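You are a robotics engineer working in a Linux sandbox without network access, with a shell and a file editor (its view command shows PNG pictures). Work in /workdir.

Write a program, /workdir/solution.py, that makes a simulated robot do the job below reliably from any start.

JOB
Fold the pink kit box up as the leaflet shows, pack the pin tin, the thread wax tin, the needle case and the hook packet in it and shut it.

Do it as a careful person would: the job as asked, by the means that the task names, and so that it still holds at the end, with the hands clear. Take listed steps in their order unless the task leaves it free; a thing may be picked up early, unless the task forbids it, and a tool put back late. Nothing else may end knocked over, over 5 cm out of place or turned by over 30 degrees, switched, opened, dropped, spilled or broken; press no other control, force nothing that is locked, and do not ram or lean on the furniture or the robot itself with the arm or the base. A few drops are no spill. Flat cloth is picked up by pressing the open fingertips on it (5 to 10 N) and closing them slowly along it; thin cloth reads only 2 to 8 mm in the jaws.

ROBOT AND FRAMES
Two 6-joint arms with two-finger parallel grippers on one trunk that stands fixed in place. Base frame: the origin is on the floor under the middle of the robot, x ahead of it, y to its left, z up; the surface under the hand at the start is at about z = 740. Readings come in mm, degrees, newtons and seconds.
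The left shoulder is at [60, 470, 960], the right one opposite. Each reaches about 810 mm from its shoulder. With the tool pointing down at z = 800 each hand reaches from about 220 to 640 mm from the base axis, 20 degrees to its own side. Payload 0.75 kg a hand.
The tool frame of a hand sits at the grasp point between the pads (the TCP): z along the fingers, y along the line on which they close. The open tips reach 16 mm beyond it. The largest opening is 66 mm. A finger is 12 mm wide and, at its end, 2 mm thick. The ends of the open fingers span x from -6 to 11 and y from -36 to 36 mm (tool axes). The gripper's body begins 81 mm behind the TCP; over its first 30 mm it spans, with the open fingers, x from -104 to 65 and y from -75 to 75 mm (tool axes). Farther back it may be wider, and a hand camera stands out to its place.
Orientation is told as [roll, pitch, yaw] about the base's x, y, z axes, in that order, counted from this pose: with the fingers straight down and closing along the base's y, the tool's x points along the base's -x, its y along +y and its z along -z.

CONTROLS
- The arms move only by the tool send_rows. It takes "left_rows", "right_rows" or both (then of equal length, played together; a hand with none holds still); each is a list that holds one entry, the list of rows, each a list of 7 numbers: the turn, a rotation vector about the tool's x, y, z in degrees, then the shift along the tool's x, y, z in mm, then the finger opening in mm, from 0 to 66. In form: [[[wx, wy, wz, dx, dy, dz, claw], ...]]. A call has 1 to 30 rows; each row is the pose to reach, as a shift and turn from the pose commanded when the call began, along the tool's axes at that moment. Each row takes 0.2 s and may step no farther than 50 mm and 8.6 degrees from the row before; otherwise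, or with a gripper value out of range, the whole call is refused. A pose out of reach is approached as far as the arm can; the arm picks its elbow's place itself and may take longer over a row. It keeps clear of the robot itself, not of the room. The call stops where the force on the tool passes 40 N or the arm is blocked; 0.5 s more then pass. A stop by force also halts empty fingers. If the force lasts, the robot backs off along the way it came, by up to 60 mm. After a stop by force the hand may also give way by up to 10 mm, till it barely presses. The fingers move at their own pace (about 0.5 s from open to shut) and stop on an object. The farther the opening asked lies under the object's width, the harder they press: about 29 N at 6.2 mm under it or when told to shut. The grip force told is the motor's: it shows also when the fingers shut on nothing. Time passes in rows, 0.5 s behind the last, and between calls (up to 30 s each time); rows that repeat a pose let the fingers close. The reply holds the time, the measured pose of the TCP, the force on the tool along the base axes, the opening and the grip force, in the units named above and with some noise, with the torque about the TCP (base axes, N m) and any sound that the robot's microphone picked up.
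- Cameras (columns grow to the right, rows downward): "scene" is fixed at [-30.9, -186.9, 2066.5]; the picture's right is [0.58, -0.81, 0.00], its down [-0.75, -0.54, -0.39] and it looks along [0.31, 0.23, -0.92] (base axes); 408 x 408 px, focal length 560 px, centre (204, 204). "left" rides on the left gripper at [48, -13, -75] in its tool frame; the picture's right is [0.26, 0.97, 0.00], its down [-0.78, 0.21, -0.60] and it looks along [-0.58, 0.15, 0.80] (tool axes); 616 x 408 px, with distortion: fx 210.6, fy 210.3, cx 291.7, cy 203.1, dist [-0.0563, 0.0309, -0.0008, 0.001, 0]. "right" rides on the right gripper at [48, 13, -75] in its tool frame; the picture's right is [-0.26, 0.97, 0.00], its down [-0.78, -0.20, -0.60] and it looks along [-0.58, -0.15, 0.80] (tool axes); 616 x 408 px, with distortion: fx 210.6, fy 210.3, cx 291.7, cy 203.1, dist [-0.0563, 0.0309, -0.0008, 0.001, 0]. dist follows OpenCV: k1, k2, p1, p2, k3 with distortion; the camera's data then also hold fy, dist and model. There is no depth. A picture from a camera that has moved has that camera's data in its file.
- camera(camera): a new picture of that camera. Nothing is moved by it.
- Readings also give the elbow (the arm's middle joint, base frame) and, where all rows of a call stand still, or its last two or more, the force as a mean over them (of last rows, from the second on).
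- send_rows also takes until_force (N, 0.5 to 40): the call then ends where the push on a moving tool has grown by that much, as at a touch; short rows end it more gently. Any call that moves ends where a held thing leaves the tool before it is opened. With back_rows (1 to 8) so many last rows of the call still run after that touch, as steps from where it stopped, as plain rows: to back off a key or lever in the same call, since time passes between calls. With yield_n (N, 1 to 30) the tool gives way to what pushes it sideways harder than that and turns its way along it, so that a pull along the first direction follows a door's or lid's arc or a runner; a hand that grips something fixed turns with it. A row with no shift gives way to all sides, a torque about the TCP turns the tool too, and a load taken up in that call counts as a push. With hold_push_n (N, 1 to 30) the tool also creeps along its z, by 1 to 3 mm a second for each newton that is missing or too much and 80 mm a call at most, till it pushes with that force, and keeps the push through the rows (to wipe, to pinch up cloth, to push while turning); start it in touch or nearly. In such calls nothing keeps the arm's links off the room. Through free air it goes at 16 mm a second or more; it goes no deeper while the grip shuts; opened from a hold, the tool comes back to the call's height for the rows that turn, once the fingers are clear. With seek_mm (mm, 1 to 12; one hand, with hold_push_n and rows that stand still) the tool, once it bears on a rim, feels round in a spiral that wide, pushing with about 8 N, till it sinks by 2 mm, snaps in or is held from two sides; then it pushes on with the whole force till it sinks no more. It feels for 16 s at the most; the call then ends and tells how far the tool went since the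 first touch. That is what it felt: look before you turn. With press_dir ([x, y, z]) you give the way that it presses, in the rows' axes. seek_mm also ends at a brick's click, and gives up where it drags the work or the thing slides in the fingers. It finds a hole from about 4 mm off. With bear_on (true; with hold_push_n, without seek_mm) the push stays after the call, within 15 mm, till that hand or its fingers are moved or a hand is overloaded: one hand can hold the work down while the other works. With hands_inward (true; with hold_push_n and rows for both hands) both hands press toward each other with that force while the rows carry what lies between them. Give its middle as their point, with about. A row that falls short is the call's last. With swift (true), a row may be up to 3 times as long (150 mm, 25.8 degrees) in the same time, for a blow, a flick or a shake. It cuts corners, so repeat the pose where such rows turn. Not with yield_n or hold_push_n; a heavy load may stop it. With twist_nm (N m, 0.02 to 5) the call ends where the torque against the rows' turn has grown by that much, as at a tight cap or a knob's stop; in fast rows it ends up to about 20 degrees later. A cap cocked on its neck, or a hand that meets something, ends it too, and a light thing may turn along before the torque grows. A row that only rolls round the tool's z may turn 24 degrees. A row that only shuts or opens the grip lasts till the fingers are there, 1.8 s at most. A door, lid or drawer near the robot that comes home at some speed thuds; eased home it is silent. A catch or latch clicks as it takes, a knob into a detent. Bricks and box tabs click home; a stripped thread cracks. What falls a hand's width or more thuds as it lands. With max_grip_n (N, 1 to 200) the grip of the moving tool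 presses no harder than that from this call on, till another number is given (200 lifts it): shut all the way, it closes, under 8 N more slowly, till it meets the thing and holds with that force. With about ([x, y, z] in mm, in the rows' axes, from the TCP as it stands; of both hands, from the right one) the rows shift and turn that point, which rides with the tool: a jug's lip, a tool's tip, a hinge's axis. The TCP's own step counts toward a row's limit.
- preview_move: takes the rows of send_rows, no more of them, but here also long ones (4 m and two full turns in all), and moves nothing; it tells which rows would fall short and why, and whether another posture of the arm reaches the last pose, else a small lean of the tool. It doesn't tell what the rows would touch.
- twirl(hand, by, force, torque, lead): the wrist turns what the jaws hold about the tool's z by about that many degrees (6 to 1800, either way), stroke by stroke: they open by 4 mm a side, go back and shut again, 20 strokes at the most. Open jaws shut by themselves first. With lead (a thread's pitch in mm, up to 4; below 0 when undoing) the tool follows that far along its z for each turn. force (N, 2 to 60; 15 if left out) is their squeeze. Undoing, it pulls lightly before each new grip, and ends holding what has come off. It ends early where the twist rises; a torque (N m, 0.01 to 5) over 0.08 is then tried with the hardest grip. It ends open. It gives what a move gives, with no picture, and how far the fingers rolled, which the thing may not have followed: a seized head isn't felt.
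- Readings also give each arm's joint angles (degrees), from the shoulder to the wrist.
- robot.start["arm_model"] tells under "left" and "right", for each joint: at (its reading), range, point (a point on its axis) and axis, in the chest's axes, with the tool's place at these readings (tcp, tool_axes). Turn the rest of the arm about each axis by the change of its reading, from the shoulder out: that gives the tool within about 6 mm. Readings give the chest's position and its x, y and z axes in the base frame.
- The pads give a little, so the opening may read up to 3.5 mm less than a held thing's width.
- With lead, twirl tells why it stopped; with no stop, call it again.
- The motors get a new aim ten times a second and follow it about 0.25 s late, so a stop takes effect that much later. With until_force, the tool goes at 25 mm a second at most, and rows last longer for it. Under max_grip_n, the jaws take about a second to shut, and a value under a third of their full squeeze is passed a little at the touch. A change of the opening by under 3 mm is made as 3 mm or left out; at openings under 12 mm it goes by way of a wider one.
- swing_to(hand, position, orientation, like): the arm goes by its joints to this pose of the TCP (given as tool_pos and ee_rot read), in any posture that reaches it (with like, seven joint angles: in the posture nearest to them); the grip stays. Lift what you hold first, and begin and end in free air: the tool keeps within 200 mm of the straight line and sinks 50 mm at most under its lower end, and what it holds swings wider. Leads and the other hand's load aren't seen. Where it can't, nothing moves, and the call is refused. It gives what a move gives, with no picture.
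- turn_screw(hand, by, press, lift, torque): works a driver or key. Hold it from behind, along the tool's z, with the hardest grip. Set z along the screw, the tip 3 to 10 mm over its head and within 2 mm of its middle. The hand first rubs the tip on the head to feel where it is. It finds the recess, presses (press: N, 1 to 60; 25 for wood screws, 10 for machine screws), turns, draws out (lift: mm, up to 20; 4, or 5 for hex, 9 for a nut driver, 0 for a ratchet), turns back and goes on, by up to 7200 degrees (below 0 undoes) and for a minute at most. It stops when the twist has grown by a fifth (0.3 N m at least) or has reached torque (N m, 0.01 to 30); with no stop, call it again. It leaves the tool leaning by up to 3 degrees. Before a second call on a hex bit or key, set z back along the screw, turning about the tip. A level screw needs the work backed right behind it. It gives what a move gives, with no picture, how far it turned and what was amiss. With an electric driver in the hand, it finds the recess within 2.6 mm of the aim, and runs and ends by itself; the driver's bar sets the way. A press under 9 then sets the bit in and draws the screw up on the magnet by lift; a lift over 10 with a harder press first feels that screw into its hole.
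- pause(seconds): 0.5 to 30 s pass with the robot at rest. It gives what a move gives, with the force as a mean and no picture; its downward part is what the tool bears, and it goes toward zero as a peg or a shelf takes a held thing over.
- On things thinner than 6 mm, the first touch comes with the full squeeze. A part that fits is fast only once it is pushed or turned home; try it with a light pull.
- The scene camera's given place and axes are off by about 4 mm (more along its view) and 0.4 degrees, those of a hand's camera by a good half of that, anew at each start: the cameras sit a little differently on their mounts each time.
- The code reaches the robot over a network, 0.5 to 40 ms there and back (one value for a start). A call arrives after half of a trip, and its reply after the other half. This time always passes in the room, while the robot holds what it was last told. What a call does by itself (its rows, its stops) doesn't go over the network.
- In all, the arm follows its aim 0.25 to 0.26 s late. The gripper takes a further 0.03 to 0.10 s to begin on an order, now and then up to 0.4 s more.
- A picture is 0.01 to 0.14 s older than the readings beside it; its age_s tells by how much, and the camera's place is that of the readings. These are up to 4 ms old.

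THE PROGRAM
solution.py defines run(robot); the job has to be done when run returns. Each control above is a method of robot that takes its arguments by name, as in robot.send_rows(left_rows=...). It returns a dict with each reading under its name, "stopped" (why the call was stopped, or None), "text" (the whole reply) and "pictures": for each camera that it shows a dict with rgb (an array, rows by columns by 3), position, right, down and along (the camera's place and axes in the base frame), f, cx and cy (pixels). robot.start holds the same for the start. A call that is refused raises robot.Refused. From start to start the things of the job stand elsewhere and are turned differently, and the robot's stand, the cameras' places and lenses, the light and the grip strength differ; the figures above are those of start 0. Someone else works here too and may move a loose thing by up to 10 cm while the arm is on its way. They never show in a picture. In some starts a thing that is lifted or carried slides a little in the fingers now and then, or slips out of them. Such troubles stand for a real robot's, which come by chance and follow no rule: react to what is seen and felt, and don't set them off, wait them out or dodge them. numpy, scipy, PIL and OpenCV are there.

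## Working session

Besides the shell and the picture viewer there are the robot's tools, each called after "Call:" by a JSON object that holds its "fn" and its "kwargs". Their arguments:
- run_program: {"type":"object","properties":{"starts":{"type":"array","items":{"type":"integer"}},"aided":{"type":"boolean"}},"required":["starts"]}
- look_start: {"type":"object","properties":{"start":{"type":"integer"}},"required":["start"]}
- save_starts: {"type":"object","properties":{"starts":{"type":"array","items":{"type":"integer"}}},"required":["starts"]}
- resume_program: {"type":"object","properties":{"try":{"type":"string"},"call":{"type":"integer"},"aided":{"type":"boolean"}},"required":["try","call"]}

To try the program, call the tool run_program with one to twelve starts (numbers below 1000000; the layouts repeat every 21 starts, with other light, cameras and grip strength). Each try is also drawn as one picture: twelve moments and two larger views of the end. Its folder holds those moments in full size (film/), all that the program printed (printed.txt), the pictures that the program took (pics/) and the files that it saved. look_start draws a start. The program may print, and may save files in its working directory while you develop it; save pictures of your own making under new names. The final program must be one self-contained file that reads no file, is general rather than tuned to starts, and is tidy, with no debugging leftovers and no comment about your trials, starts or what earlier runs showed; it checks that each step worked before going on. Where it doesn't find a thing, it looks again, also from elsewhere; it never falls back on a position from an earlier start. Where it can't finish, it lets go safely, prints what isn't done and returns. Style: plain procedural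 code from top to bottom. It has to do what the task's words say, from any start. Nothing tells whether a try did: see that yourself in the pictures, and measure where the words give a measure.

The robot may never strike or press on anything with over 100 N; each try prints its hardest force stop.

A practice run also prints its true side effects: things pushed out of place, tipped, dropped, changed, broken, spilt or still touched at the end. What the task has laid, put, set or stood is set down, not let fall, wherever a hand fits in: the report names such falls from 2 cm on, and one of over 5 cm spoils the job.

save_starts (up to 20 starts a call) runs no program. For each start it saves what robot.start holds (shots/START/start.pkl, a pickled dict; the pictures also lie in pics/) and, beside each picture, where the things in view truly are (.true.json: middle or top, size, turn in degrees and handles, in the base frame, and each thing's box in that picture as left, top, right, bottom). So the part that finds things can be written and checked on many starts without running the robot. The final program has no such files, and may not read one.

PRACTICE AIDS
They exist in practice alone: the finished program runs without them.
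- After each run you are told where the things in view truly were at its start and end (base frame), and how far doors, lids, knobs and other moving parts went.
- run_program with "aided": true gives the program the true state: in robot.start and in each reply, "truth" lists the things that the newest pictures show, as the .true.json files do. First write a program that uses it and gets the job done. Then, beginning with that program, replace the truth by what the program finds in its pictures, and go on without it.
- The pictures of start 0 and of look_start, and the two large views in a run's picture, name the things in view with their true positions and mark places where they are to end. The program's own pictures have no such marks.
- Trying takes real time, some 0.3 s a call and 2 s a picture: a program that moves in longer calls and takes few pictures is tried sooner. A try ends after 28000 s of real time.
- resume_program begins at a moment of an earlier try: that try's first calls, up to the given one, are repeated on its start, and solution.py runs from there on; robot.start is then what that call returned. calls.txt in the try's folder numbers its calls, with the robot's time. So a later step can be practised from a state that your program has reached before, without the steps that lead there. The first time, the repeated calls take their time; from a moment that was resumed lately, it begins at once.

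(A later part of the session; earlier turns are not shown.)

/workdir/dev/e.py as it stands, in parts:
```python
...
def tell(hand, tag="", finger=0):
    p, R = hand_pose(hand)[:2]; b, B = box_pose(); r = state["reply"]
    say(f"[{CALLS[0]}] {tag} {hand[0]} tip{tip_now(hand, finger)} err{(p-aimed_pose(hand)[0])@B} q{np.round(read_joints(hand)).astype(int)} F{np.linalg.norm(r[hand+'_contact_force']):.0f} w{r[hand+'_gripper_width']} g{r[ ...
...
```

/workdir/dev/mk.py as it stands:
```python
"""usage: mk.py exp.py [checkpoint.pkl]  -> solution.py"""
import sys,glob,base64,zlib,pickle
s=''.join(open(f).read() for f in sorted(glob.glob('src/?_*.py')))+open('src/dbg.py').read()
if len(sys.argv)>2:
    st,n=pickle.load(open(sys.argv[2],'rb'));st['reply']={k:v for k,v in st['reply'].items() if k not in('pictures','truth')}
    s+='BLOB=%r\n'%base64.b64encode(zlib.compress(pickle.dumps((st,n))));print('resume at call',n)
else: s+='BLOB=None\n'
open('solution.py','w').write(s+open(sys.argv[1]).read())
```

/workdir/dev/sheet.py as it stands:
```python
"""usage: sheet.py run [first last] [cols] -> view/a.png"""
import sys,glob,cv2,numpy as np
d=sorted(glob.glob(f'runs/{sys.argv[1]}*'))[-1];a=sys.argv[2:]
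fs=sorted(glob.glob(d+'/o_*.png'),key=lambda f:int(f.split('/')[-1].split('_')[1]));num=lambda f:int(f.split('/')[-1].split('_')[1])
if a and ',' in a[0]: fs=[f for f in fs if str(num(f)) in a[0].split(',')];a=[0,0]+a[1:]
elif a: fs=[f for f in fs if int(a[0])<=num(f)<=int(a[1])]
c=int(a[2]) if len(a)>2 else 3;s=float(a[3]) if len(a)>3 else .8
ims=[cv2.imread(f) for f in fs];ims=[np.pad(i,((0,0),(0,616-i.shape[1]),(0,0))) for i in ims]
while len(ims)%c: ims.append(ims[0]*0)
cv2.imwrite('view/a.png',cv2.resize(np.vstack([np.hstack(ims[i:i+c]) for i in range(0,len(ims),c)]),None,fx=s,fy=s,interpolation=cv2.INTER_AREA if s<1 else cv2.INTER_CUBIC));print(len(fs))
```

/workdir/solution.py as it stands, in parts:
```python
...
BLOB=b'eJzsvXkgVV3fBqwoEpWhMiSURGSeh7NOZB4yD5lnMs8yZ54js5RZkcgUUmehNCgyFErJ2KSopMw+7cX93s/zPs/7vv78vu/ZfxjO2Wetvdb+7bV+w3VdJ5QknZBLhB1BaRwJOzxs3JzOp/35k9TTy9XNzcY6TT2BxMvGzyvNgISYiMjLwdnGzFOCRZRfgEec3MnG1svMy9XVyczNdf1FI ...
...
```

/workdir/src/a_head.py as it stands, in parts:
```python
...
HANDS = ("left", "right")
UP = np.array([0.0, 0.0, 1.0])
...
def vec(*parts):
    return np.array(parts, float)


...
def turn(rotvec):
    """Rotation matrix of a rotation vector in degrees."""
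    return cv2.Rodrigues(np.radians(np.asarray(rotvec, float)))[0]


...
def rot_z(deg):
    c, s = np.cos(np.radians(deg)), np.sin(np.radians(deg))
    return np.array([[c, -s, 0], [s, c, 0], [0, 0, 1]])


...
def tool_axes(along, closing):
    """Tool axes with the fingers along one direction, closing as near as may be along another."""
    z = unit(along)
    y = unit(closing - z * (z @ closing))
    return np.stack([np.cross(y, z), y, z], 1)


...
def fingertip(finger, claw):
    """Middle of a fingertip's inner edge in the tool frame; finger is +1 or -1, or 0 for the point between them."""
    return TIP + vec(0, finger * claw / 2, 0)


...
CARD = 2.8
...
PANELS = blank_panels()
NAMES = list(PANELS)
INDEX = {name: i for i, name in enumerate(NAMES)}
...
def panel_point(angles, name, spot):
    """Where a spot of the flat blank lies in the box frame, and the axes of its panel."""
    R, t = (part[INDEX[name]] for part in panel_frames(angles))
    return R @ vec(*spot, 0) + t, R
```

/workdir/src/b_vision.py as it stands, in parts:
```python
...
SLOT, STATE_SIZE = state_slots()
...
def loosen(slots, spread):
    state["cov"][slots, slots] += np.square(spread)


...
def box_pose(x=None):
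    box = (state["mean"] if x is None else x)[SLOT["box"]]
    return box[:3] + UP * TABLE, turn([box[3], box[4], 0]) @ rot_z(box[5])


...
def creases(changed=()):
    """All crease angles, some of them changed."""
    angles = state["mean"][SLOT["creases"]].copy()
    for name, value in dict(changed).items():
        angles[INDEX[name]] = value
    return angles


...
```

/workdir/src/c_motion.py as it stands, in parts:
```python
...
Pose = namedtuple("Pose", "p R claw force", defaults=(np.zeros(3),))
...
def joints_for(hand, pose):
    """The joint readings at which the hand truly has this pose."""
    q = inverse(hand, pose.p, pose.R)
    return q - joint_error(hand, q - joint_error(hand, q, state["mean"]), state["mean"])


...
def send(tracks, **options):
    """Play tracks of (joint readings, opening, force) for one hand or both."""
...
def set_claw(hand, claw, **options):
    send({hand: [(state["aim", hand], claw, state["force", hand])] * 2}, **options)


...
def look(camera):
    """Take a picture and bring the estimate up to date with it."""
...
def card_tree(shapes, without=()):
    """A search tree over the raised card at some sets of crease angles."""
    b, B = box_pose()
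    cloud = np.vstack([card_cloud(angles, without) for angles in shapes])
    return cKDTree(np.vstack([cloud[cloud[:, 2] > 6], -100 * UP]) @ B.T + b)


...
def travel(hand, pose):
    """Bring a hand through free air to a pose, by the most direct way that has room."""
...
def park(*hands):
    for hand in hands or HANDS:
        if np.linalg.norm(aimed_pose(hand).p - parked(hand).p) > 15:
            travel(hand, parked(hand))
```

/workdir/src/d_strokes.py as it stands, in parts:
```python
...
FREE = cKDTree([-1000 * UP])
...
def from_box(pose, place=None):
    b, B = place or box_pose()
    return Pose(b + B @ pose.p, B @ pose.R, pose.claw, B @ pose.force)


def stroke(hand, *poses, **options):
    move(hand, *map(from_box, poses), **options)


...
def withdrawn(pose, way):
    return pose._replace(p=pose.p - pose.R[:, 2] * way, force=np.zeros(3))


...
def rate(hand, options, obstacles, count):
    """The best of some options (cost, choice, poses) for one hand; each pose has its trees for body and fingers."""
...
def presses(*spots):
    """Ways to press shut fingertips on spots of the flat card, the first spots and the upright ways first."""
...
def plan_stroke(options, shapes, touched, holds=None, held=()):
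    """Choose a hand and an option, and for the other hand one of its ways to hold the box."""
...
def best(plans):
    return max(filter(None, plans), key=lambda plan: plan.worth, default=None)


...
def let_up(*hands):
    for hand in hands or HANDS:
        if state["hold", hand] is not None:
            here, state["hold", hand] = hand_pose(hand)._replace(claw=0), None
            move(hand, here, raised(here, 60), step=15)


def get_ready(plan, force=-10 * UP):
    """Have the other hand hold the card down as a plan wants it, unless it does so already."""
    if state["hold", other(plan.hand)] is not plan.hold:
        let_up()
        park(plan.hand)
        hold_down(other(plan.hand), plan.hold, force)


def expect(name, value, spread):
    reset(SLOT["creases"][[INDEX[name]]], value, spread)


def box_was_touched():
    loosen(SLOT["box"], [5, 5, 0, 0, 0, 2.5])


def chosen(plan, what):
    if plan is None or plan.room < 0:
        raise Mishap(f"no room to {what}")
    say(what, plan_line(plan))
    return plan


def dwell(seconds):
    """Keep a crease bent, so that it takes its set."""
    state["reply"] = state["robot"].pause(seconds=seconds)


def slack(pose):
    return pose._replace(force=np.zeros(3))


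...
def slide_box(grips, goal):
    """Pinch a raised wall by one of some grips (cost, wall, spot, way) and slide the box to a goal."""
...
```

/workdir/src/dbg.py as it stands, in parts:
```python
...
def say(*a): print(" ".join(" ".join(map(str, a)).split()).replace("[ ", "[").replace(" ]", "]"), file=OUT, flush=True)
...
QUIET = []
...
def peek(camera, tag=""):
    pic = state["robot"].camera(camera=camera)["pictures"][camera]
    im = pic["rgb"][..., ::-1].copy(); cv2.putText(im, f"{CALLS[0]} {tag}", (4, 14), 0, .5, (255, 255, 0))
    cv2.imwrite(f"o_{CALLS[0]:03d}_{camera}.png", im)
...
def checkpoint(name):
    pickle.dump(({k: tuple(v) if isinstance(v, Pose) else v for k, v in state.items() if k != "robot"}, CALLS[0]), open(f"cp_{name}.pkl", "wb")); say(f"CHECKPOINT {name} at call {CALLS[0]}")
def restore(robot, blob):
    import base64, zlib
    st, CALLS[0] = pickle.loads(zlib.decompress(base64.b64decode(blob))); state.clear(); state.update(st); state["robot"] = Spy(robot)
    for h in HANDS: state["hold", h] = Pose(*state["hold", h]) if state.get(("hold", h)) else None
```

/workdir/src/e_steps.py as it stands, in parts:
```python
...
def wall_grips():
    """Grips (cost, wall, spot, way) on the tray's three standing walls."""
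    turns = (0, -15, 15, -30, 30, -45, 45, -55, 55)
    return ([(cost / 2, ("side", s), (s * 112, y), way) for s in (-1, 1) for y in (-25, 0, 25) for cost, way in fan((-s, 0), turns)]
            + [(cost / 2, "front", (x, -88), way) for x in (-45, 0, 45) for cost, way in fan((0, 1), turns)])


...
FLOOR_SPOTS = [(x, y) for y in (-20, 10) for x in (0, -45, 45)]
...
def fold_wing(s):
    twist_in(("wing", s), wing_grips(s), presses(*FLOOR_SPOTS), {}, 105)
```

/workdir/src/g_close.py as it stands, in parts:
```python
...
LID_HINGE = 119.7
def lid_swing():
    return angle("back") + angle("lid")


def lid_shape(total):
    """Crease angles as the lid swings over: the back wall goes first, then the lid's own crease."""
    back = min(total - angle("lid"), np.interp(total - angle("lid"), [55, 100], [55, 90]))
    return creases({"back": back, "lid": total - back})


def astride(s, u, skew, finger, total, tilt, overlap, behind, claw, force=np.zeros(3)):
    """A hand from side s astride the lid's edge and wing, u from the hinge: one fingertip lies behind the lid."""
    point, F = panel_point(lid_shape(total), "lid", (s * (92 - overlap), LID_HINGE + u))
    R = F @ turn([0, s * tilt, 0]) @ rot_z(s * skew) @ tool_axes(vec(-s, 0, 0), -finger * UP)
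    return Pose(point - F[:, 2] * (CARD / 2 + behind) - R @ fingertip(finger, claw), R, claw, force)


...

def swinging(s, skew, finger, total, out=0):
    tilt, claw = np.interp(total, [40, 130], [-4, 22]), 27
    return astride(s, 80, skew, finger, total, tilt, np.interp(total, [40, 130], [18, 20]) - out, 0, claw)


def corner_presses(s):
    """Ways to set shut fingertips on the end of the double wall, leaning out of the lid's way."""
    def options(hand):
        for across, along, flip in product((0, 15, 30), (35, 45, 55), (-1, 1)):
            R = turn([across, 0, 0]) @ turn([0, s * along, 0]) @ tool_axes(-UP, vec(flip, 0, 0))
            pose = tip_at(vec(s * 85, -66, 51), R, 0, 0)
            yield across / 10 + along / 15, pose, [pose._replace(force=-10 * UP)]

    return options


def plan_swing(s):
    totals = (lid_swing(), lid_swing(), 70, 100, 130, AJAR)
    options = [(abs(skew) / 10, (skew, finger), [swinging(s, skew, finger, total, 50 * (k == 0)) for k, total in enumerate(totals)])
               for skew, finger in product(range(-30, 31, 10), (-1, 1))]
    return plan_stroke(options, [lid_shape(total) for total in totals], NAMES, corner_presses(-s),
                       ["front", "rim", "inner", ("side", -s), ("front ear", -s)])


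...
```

View /workdir/start0/pics/000_scene.png

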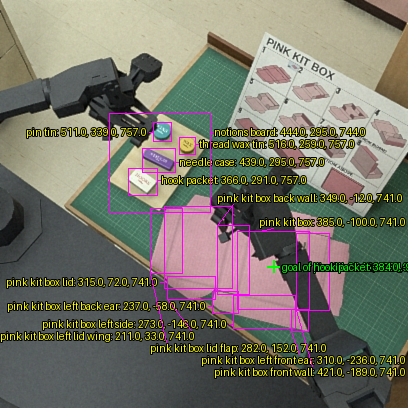

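```bash
cd /workdir; python3 dev/sheet.py 048_start9 352 362 3 0.8; cat runs/049_start9/calls.txt | tail -8; cat runs/049_start9/printed.txt | tail; cat shots/9/pics/*scene.true.json | head -c 3500
```

```text
8
361 712.9 s camera
362 712.9 s camera
363 715.3 s send_rows
364 717.4 s send_rows
365 717.4 s camera
366 717.9 s camera
367 718.0 s camera
368 718.0 s camera
{"time_s": 0.0, "things": [{"name": "pink kit box", "centre": [448.0, -71.0, 741.0], "size": [193.0, 143.0, 3.0], "yaw": 0.0, "tilt": 0, "foot_top_z": [740.0, 743.0], "box": [239, 166, 296, 241]}, {"name": "pin tin", "centre": [528.0, 374.0, 757.0], "size": [50.0, 49.0, 18.0], "yaw": -88.0, "tilt": 0, "foot_top_z": [748.0, 766.0], "box": [85, 156, 106, 172]}, {"name": "pink kit box inside", "top": [448.0, -69.0, 743.0], "size": [166.0, 106.0], "yaw": 0.0}, {"name": "thread wax tin", "centre": [532.0, 294.0, 757.0], "size": [44.0, 43.0, 18.0], "yaw": -88.0, "tilt": 0, "foot_top_z": [748.0, 766.0], "box": [118, 153, 136, 172]}, {"name": "needle case", "centre": [455.0, 331.0, 757.0], "size": [85.0, 28.0, 18.0], "yaw": -84.0, "tilt": 0, "foot_top_z": [748.0, 766.0], "box": [92, 184, 127, 197]}, {"name": "hook packet", "centre": [382.0, 328.0, 757.0], "size": [65.0, 40.0, 18.0], "yaw": -93.0, "tilt": 0, "foot_top_z": [748.0, 766.0], "box": [93, 209, 122, 228]}, {"name": "notions board", "centre": [460.0, 331.0, 744.0], "size": [160.0, 240.0, 8.0], "yaw": -88.0, "tilt": 0, "foot_top_z": [740.0, 748.0], "box": [75, 145, 144, 237]}, {"name": "pink kit box left side", "centre": [328.0, -71.0, 741.0], "moves": "turns", "axis": [0.0, 1.0, 0.0], "pivot": [352.0, -71.0, 741.0], "now": 0.0, "shut_open": [90.0, 0.0], "box": [238, 239, 294, 261]}, {"name": "pink kit box left back ear", "centre": [328.0, 25.0, 741.0], "handles":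 [[338.0, 45.0, 741.0]], "moves": "turns", "axis": [1.0, 0.0, 0.0], "pivot": [327.0, -2.0, 741.0], "now": 0.0, "shut_open": [90.0, 0.0], "box": [216, 239, 239, 257]}, {"name": "pink kit box lid flap", "centre": [449.0, 201.0, 741.0], "handles": [[449.0, 214.0, 741.0]], "moves": "turns", "axis": [1.0, 0.0, 0.0], "pivot": [449.0, 182.0, 741.0], "now": 0.0, "shut_open": [90.0, 0.0], "box": [151, 165, 171, 231]}, {"name": "pink kit box left lid wing", "centre": [339.0, 119.0, 741.0], "handles": [[325.0, 130.0, 741.0]], "moves": "turns", "axis": [0.0, 1.0, 0.0], "pivot": [357.0, 116.0, 741.0], "now": 0.0, "shut_open": [90.0, 0.0], "box": [168, 233, 216, 251]}, {"name": "pink kit box left front ear", "centre": [328.0, -168.0, 741.0], "handles": [[337.0, -191.0, 741.0]], "moves": "turns", "axis": [-1.0, 0.0, 0.0], "pivot": [327.0, -139.0, 741.0], "now": -0.0, "shut_open": [90.0, 0.0], "box": [294, 253, 315, 261]}, {"name": "pink kit box back wall", "centre": [449.0, 25.0, 741.0], "moves": "turns", "axis": [1.0, 0.0, 0.0], "pivot": [449.0, 1.0, 741.0], "now": -0.0, "shut_open": [90.0, 0.0], "box": [218, 165, 241, 238]}, {"name": "pink kit box lid", "centre": [449.0, 115.0, 741.0], "moves": "turns", "axis": [1.0, 0.0, 0.0], "pivot": [449.0, 49.0, 741.0], "now": 0.0, "shut_open": [90.0, 0.0], "box": [165, 163, 222, 236]}, {"name": "pink kit box front wall", "centre": [448.0, -167.0, 741.0], "moves": "turns", "axis": [-1.0, 0.0, 0.0], "pivot": [448.0, -143.0, 741.0], "now": -0.0, "shut_open": [90.0, 0.0], "box": [296, 169, 315, 226]}, {"name": "pink kit box wall top", "centre": [448.0, -194.0, 741.0], "moves": "turns", "axis": [-1.0, 0.0, 0.0], "pivot": [448.0, -191.0, 741.0], "now": -0.0, "shut_open": [90.0, 0.0], "box": [315, 171, 318, 226]}]}
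```

View /workdir/view/a.png

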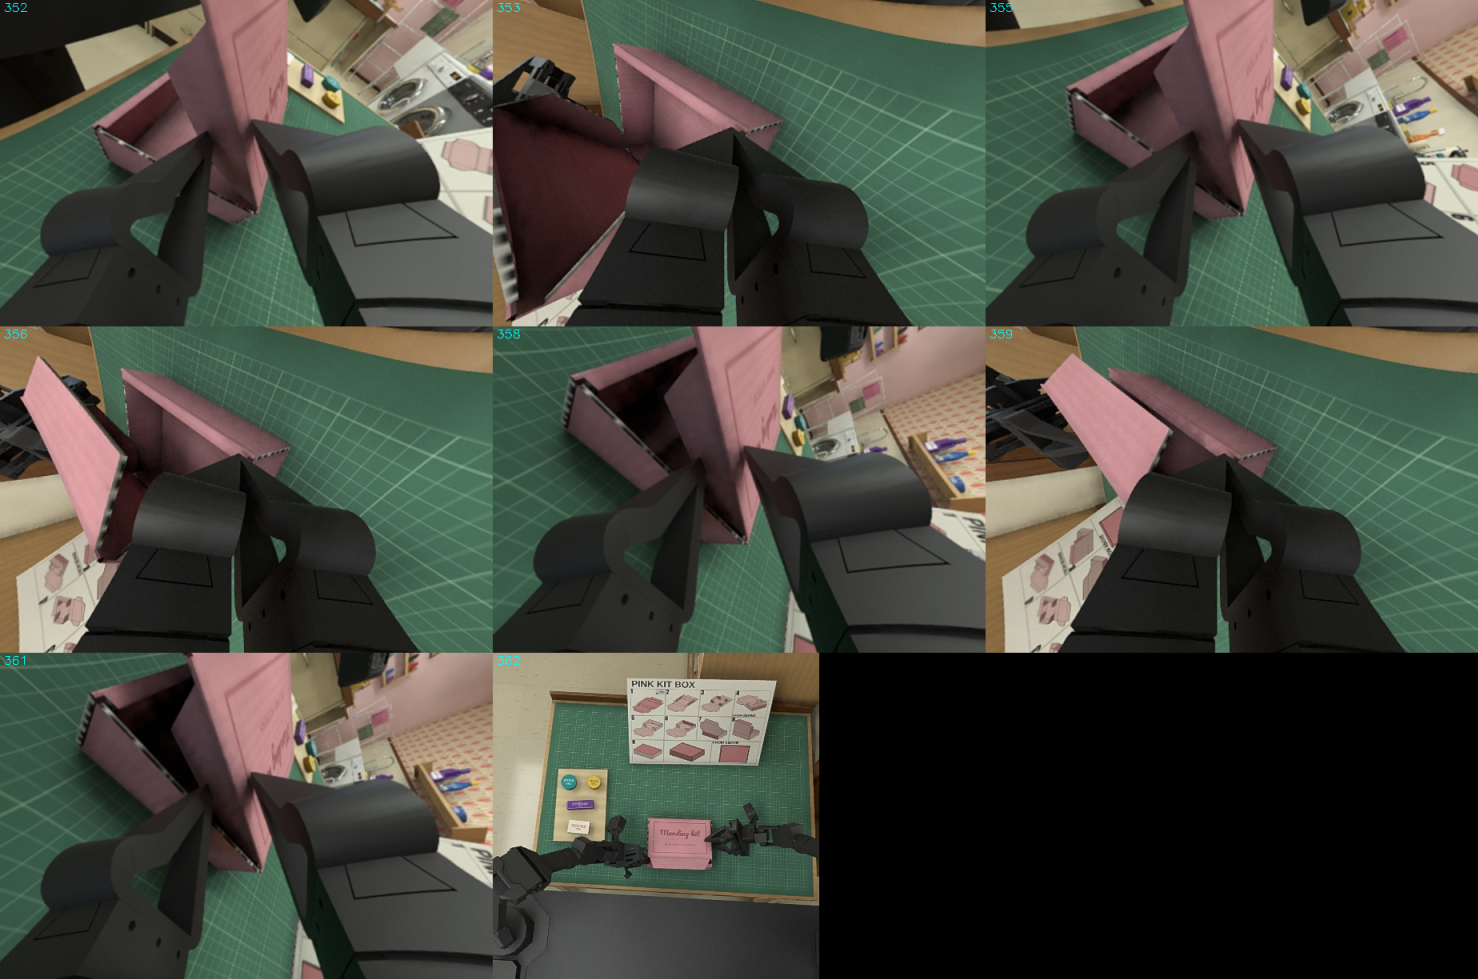

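View /workdir/runs/049_start9/film.png

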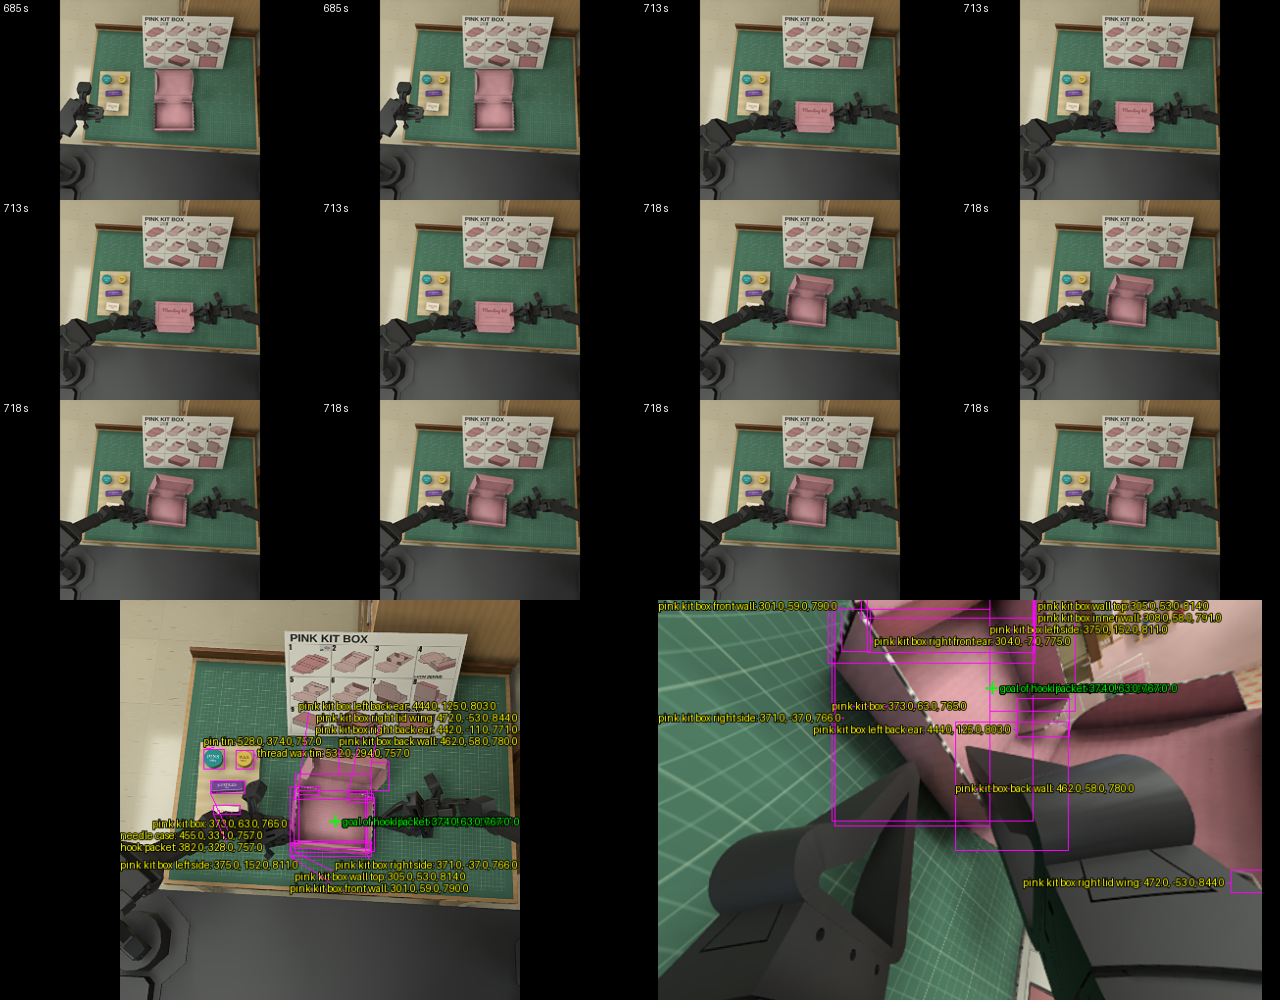

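```bash
cd /workdir; python3 dev/sheet.py 049_start9 367 368 2 1.1
```

```text
2
```

View /workdir/view/a.png

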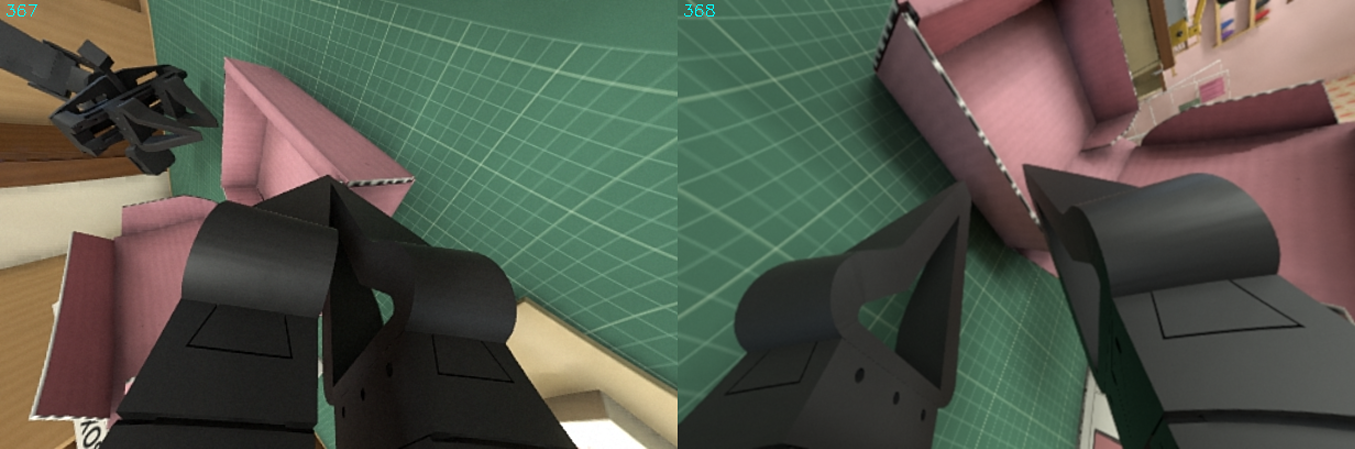

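```bash
cd /workdir; python3 - <<'E'
s=open('src/g_close.py').read()
a=s.index('def astride(');b=s.index('AJAR = ')
s=s[:a]+'''def astride(name, skew, finger, total, tilt, overlap, behind, claw, push=0):
    """A hand astride the crease of a wing or the flap: one fingertip lies behind the lid."""
    hinge, out = (vec(*part, 0) for part in PANELS[name][1:3])
    point, F = panel_point(lid_shape(total), "lid", (hinge + vec(0, LID_HINGE + 88, 0) * abs(out[0]) - overlap * out)[:2])
    R = F @ turn(np.cross(UP, out) * tilt) @ rot_z(skew) @ tool_axes(-out, -finger * UP)
    return Pose(point - F[:, 2] * (CARD / 2 + behind) - R @ fingertip(finger, claw), R, claw, -push * F @ out)


def hand_at_side(s):
    return HANDS[bool((box_pose()[1] @ vec(s, 0, 0))[1] < 0)]


def creasing(name, skew, finger, steps):
    """One fingertip pushes a wing or the flap on past square, and the fingers then shut on it and the lid together."""
    keys = np.array([
        # swung on by, tilt, overlap, gap behind the lid, opening, push
        (0, -4, -40, 5, 32, 0), (0, -4, -16, 5, 32, 0), (0, -4, -3, 5, 32, 3), (3, -1, 10, 2, 29, 4), (6, 2, 20, 0, 24, 4),
        (8, 4, 27, 0, 16, 3), (8, 4, 30, 0, 8, 1.5)]) * [1, 1, 1, 1, 1, 1.5 if name == "flap" else 1]
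    keys = [[np.interp(k, range(len(keys)), key) for key in keys.T] for k in np.arange(steps * (len(keys) - 1) + 1) / steps]
    return [astride(name, skew, finger, lid_swing() + key[0], *key[1:]) for key in keys]


def creasing_options(name):
    return [(abs(skew) / 10, (skew, finger), creasing(name, skew, finger, 1)[::3])
            for skew, finger in product(range(-40, 41, 10), (-1, 1))]


def plan_creasing(s):
    return best(rate(hand_at_side(s), creasing_options(("wing", s)), [(card_tree([creases()]), FREE)] * 3, 1))


def stroke_both(poses, **options):
    """Play equally many poses with both hands."""
    send({hand: [(joints_for(hand, pose), pose.claw, pose.force) for pose in map(from_box, poses[hand])] for hand in HANDS},
         **options)


def crease_flap():
    plan = chosen(plan_stroke(creasing_options("flap"), [creases()] * 3, NAMES, presses(*FLOOR_SPOTS)), "crease the flap")
    get_ready(plan, -14 * UP)
    travel(plan.hand, from_box(withdrawn(creasing("flap", *plan.choice, 1)[0], 10)))
    look(plan.hand)
    poses = creasing("flap", *plan.choice, 4)
    stroke(plan.hand, *poses[:17]); tell(plan.hand, "pushed"); peek(plan.hand)
    stroke(plan.hand, *poses[17:], poses[-1]._replace(claw=0)); set_claw(plan.hand, 0); tell(plan.hand, "shut"); peek(plan.hand)
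    dwell(4)
    stroke(plan.hand, *(slack(pose)._replace(claw=pose.claw + 8) for pose in poses[::-2]))
    expect("flap", 98, 8)
    loosen(SLOT["creases"][[INDEX["back"], INDEX["lid"]]], [5, 3])
    box_was_touched()
    look(plan.hand)


def crease_wings():
    """Fold both wings flat under the lid, so that they spring back no farther than square."""
    plans = {s: chosen(plan_creasing(s), "crease a wing") for s in (-1, 1)}
    let_up()
    for s, plan in plans.items():
        travel(plan.hand, from_box(withdrawn(creasing(("wing", s), *plan.choice, 1)[0], 10)))
        look(plan.hand)
    poses = {plan.hand: creasing(("wing", s), *plan.choice, 4) for s, plan in plans.items()}
    stroke_both({hand: poses[hand][:17] for hand in HANDS}); tell("left", "pushed"); tell("right", "pushed"); peek("left"); peek("right")
    stroke_both({hand: poses[hand][17:] + [poses[hand][-1]._replace(claw=0)] * 3 for hand in HANDS})
    tell("left", "shut"); tell("right", "shut"); peek("left"); peek("right")
    dwell(4)
    stroke_both({hand: [slack(pose)._replace(claw=pose.claw + 8) for pose in poses[hand][::-2]] for hand in HANDS})
    for s in (-1, 1):
        expect(("wing", s), 98, 8)
    loosen(SLOT["creases"][[INDEX["back"], INDEX["lid"]]], [5, 3])
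    loosen(SLOT["box"], [10, 10, 0, 0, 0, 4])
    look("scene")
    for hand in HANDS:
        look(hand)


'''+s[b:s.index('def swinging')]+s[s.index('def corner_presses'):s.index('def plan_swing')]
open('src/g_close.py','w').write(s)
E
cat dev/common.py > dev/e.py; cat >> dev/e.py <<'E'
def run(robot):
    restore(robot, BLOB); QUIET.extend([("front ear", -1), ("front ear", 1), ("back ear", -1), ("back ear", 1), ("side", 1), ("side", -1), "front", "rim", "inner"])
    try:
        crease_flap(); checkpoint("flapflat")
        slide_box(wall_grips(), vec(365, -20, -90))
        for s in (-1, 1):
            fold_wing(s); loosen(SLOT["creases"][[INDEX["back"], INDEX["lid"]]], [4, 2])
        let_up(); park(); look("scene"); checkpoint("wings")
        crease_wings(); park(); look("scene"); checkpoint("creased")
    except Mishap as e:
        say("MISHAP", e); peek("scene"); peek("left"); peek("right")
E
python3 dev/mk.py dev/e.py runs/044_start9/cp_flap.pkl
```

```text
resume at call 270
```

Call:
{"fn": "resume_program", "kwargs": {"try": "044_start9", "call": 270, "aided": true}}

```text
start 9: the program ran to its end; ended at 707 s after 74 calls; force stops 0; side effects: kitbox lid is still touched; picture: runs/050_start9/film.png
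truly, at the start (base frame, mm): pink kit box middle [448.0, -71.0, 741.0], turned 0.0 degrees; pin tin middle [528.0, 374.0, 757.0], turned -88.0 degrees; pink kit box inside top [448.0, -69.0, 743.0], turned 0.0 degrees; thread wax tin middle [532.0, 294.0, 757.0], turned -88.0 degrees; needle case middle [455.0, 331.0, 757.0], turned -84.0 degrees; hook packet middle [382.0, 328.0, 757.0], turned -93.0 degrees; notions board middle [460.0, 331.0, 744.0], turned -88.0 degrees; pink kit box left side middle [328.0, -71.0, 741.0], turned to 0.0 degrees (shut 90.0, open 0.0); pink kit box left back ear middle [328.0, 25.0, 741.0], turned to 0.0 degrees (shut 90.0, open 0.0); pink kit box lid flap middle [449.0, 201.0, 741.0], turned to 0.0 degrees (shut 90.0, open 0.0); pink kit box left lid wing middle [339.0, 119.0, 741.0], turned to 0.0 degrees (shut 90.0, open 0.0); pink kit box left front ear middle [328.0, -168.0, 741.0], turned to -0.0 degrees (shut 90.0, open 0.0); pink kit box back wall middle [449.0, 25.0, 741.0], turned to -0.0 degrees (shut 90.0, open 0.0); pink kit box lid middle [449.0, 115.0, 741.0], turned to 0.0 degrees (shut 90.0, open 0.0); pink kit box front wall middle [448.0, -167.0, 741.0], turned to -0.0 degrees (shut 90.0, open 0.0); pink kit box wall top middle [448.0, -194.0, 741.0], turned to -0.0 degrees (shut 90.0, open 0.0)
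truly, at the end (base frame, mm): pink kit box middle [373.0, 17.0, 799.0], turned -114.0 degrees; pink kit box inside top [375.0, 17.0, 800.0], turned -114.0 degrees; thread wax tin middle [532.0, 294.0, 757.0], turned -88.0 degrees; needle case middle [455.0, 331.0, 757.0], turned -84.0 degrees; hook packet middle [382.0, 328.0, 757.0], turned -93.0 degrees; pink kit box right lid wing middle [500.0, -131.0, 861.0], turned to 59.1 degrees (shut 90.0, open 0.0); pink kit box lid middle [537.0, -51.0, 808.0], turned to -1.1 degrees (shut 90.0, open 0.0); pink kit box lid flap middle [604.0, -65.0, 843.0], turned to 63.9 degrees (shut 90.0, open 0.0); pink kit box left lid wing middle [574.0, 36.0, 789.0], turned to 81.5 degrees (shut 90.0, open 0.0); pink kit box left back ear middle [467.0, 46.0, 773.0], turned to 86.4 degrees (shut 90.0, open 0.0); pink kit box left side middle [420.0, 104.0, 784.0], turned to 90.5 degrees (shut 90.0, open 0.0); pink kit box right back ear middle [416.0, -72.0, 826.0], turned to 84.2 degrees (shut 90.0, open 0.0); pink kit box back wall middle [454.0, -25.0, 784.0], turned to 36.0 degrees (shut 90.0, open 0.0); kit box leaflet middle [714.0, -20.0, 873.0], turned -88.0 degrees; pink kit box wall top middle [339.0, 61.0, 862.0], turned to 76.3 degrees (shut 90.0, open 0.0); pink kit box right side middle [348.0, -60.0, 857.0], turned to 89.0 degrees (shut 90.0, open 0.0)
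truly, parts that move: pink kit box left side turns from 90 (shut) to 0 (open) degrees: 0 at the start, 0 to 91.6 on the way, 90.5 at the end; pink kit box left back ear turns from 90 (shut) to 0 (open) degrees: 0 at the start, 0 to 93.7 on the way, 86.4 at the end; pink kit box lid flap turns from 90 (shut) to 0 (open) degrees: 0 at the start, 0 to 112 on the way, 63.9 at the end; pink kit box left lid wing turns from 90 (shut) to 0 (open) degrees: 0 at the start, 0 to 172 on the way, 81.5 at the end; pink kit box left front ear turns from 90 (shut) to 0 (open) degrees: -0 at the start, -0 to 89.6 on the way, 89.6 at the end; pink kit box back wall turns from 90 (shut) to 0 (open) degrees: -0 at the start, -0.3 to 90.7 on the way, 36 at the end; pink kit box lid turns from 90 (shut) to 0 (open) degrees: 0 at the start, -2.2 to 8 on the way, -1.1 at the end; pink kit box front wall turns from 90 (shut) to 0 (open) degrees: -0 at the start, -0 to 90.5 on the way, 89.6 at the end
```

```bash
cd /workdir; cat runs/050_start9/dbg.txt | cut -c1-230; tail -3 runs/050_start9/printed.txt
```

```text
crease the flap PLAN 31/25 l (20, -1) hold [0 -20] l15
[273] look left 320/374 EST [350.3 -82.9 -38.4] back=38 flap=63 TRUE (358,-84,1,-38) back=36 flap=64
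[274] pushed l tip[2.3 195.5 117.3] err[2.6 13.4 9.9] q[28 41 78 57 59 149] F18 w24.4 g0.5 (358,-85,1,-39) back=49 flap=64
[277] shut l tip[7.8 200.2 122.5] err[7.1 24.9 13.1] q[28 41 79 59 57 148] F24 w0.0 g22.7 (358,-86,1,-40) back=43 flap=64
[281] look left 0/25 EST [350.3 -82.9 -38.4] back=38 flap=98 TRUE (358,-87,1,-40) back=43 flap=64
CHECKPOINT flapflat at call 281
take hold of the box PLAN 25/25 l (('side', -1), ((-112, 0), array([1., 0.]), -1))
[285] look left 136/137 EST [352.4 -85.2 -40.] back=39 lid=1 flap=98 TRUE (358,-87,1,-40) back=43
[291] look left 159/169 EST [362.9 -19. -89.7] back=42 lid=1 flap=98 TRUE (369,-16,1,-89) back=42
fold a flap PLAN 7/13 l ((-111, 175), array([1. , -0.3]), -1) hold [0 -20] l15
[297] look left 35/35 EST [363.4 -19.1 -89.7] back=43 flap=98 TRUE (369,-16,1,-89) back=42 flap=64
[300] twisted l tip[-89.6 135.6 80.1] err[-2.4 0.9 -2.2] q[53 55 49 -34 73 71] F19 w1.7 g33.3 (369,-15,1,-89) back=38 lid=4 flap=64 wwi-=104
[306] look left 171/171 EST [363.4 -18.5 -89.] back=41 lid=-2 flap=98 wwi-=61 TRUE (369,-15,1,-89) back=38 flap=64 wwi-=59
fold a flap PLAN 9/12 r ((111, 195), array([-1. , -0.3]), 1) hold [0 -20] l0
[314] look right 27/27 EST [363.2 -18.5 -89.] back=41 lid=-2 flap=98 wwi-=61 TRUE (369,-15,1,-89) back=38 flap=64 wwi-=59
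[317] twisted r tip[85.4 149. 88.] err[-1.7 -5.2 -4.5] q[49 51 53 -29 68 62] F22 w1.7 g32.6 (370,-15,1,-88) back=41 lid=-2 flap=64 wwi-=59 wwi+=104
[323] look right 78/80 EST [363. -16.4 -88.7] back=41 lid=-2 flap=98 wwi-=61 wwi+=62 TRUE (370,-15,1,-88) back=42 lid=-2 flap=64 wwi-=59 wwi+=59
[328] look scene 232/233 EST [362.6 -17.2 -88.5] back=42 lid=-2 flap=98 wwi-=58 wwi+=62 TRUE (370,-15,1,-88) wwi-=59 wwi+=59
CHECKPOINT wings at call 328
crease a wing PLAN 16/16 l (0, 1)
crease a wing PLAN 15/15 r (0, -1)
[330] look left 66/66 EST [362.6 -17.2 -88.5] back=41 lid=-1 flap=98 wwi-=58 wwi+=62 TRUE (370,-15,1,-88) back=42 lid=-2 flap=64 wwi-=59 wwi+=59
[332] look right 32/35 EST [362.7 -17.1 -88.5] back=42 lid=-2 flap=98 wwi-=58 wwi+=62 TRUE (370,-15,1,-88) back=42 lid=-2 flap=64 wwi-=59 wwi+=59
[333] pushed l tip[-72.6 158.8 64.9] err[0.2 1.3 -1.2] q[23 61 75 106 74 -92] F15 w22.4 g2.1 (365,8,3,-88,t1) back=44 flap=64 wwi-=151 wwi+=90
[333] pushed r tip[67. 152.6 64.1] err[-5.1 -3.9 -1.6] q[21 61 74 102 76 -92] F16 w23.8 g0.5 (365,8,3,-88,t1) back=44 flap=64 wwi-=151 wwi+=90
[336] shut l tip[-62.6 161.3 67.5] err[-0.3 2. -1.8] q[24 63 70 105 75 -92] F16 w4.5 g32.9 (355,23,13,-94,t7) back=39 lid=7 flap=64 wwi-=172 wwi+=59
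[336] shut r tip[58.6 156. 68.9] err[-3.7 -3.1 -1.6] q[22 64 69 102 77 -92] F15 w0.0 g24.4 (355,23,13,-94,t7) back=39 lid=7 flap=64 wwi-=172 wwi+=59
MISHAP the box is not where it was expected
```

```bash
cd /workdir; python3 dev/sheet.py 050_start9 273,275,278,334,335,337 3 0.8
```

```text
6
```

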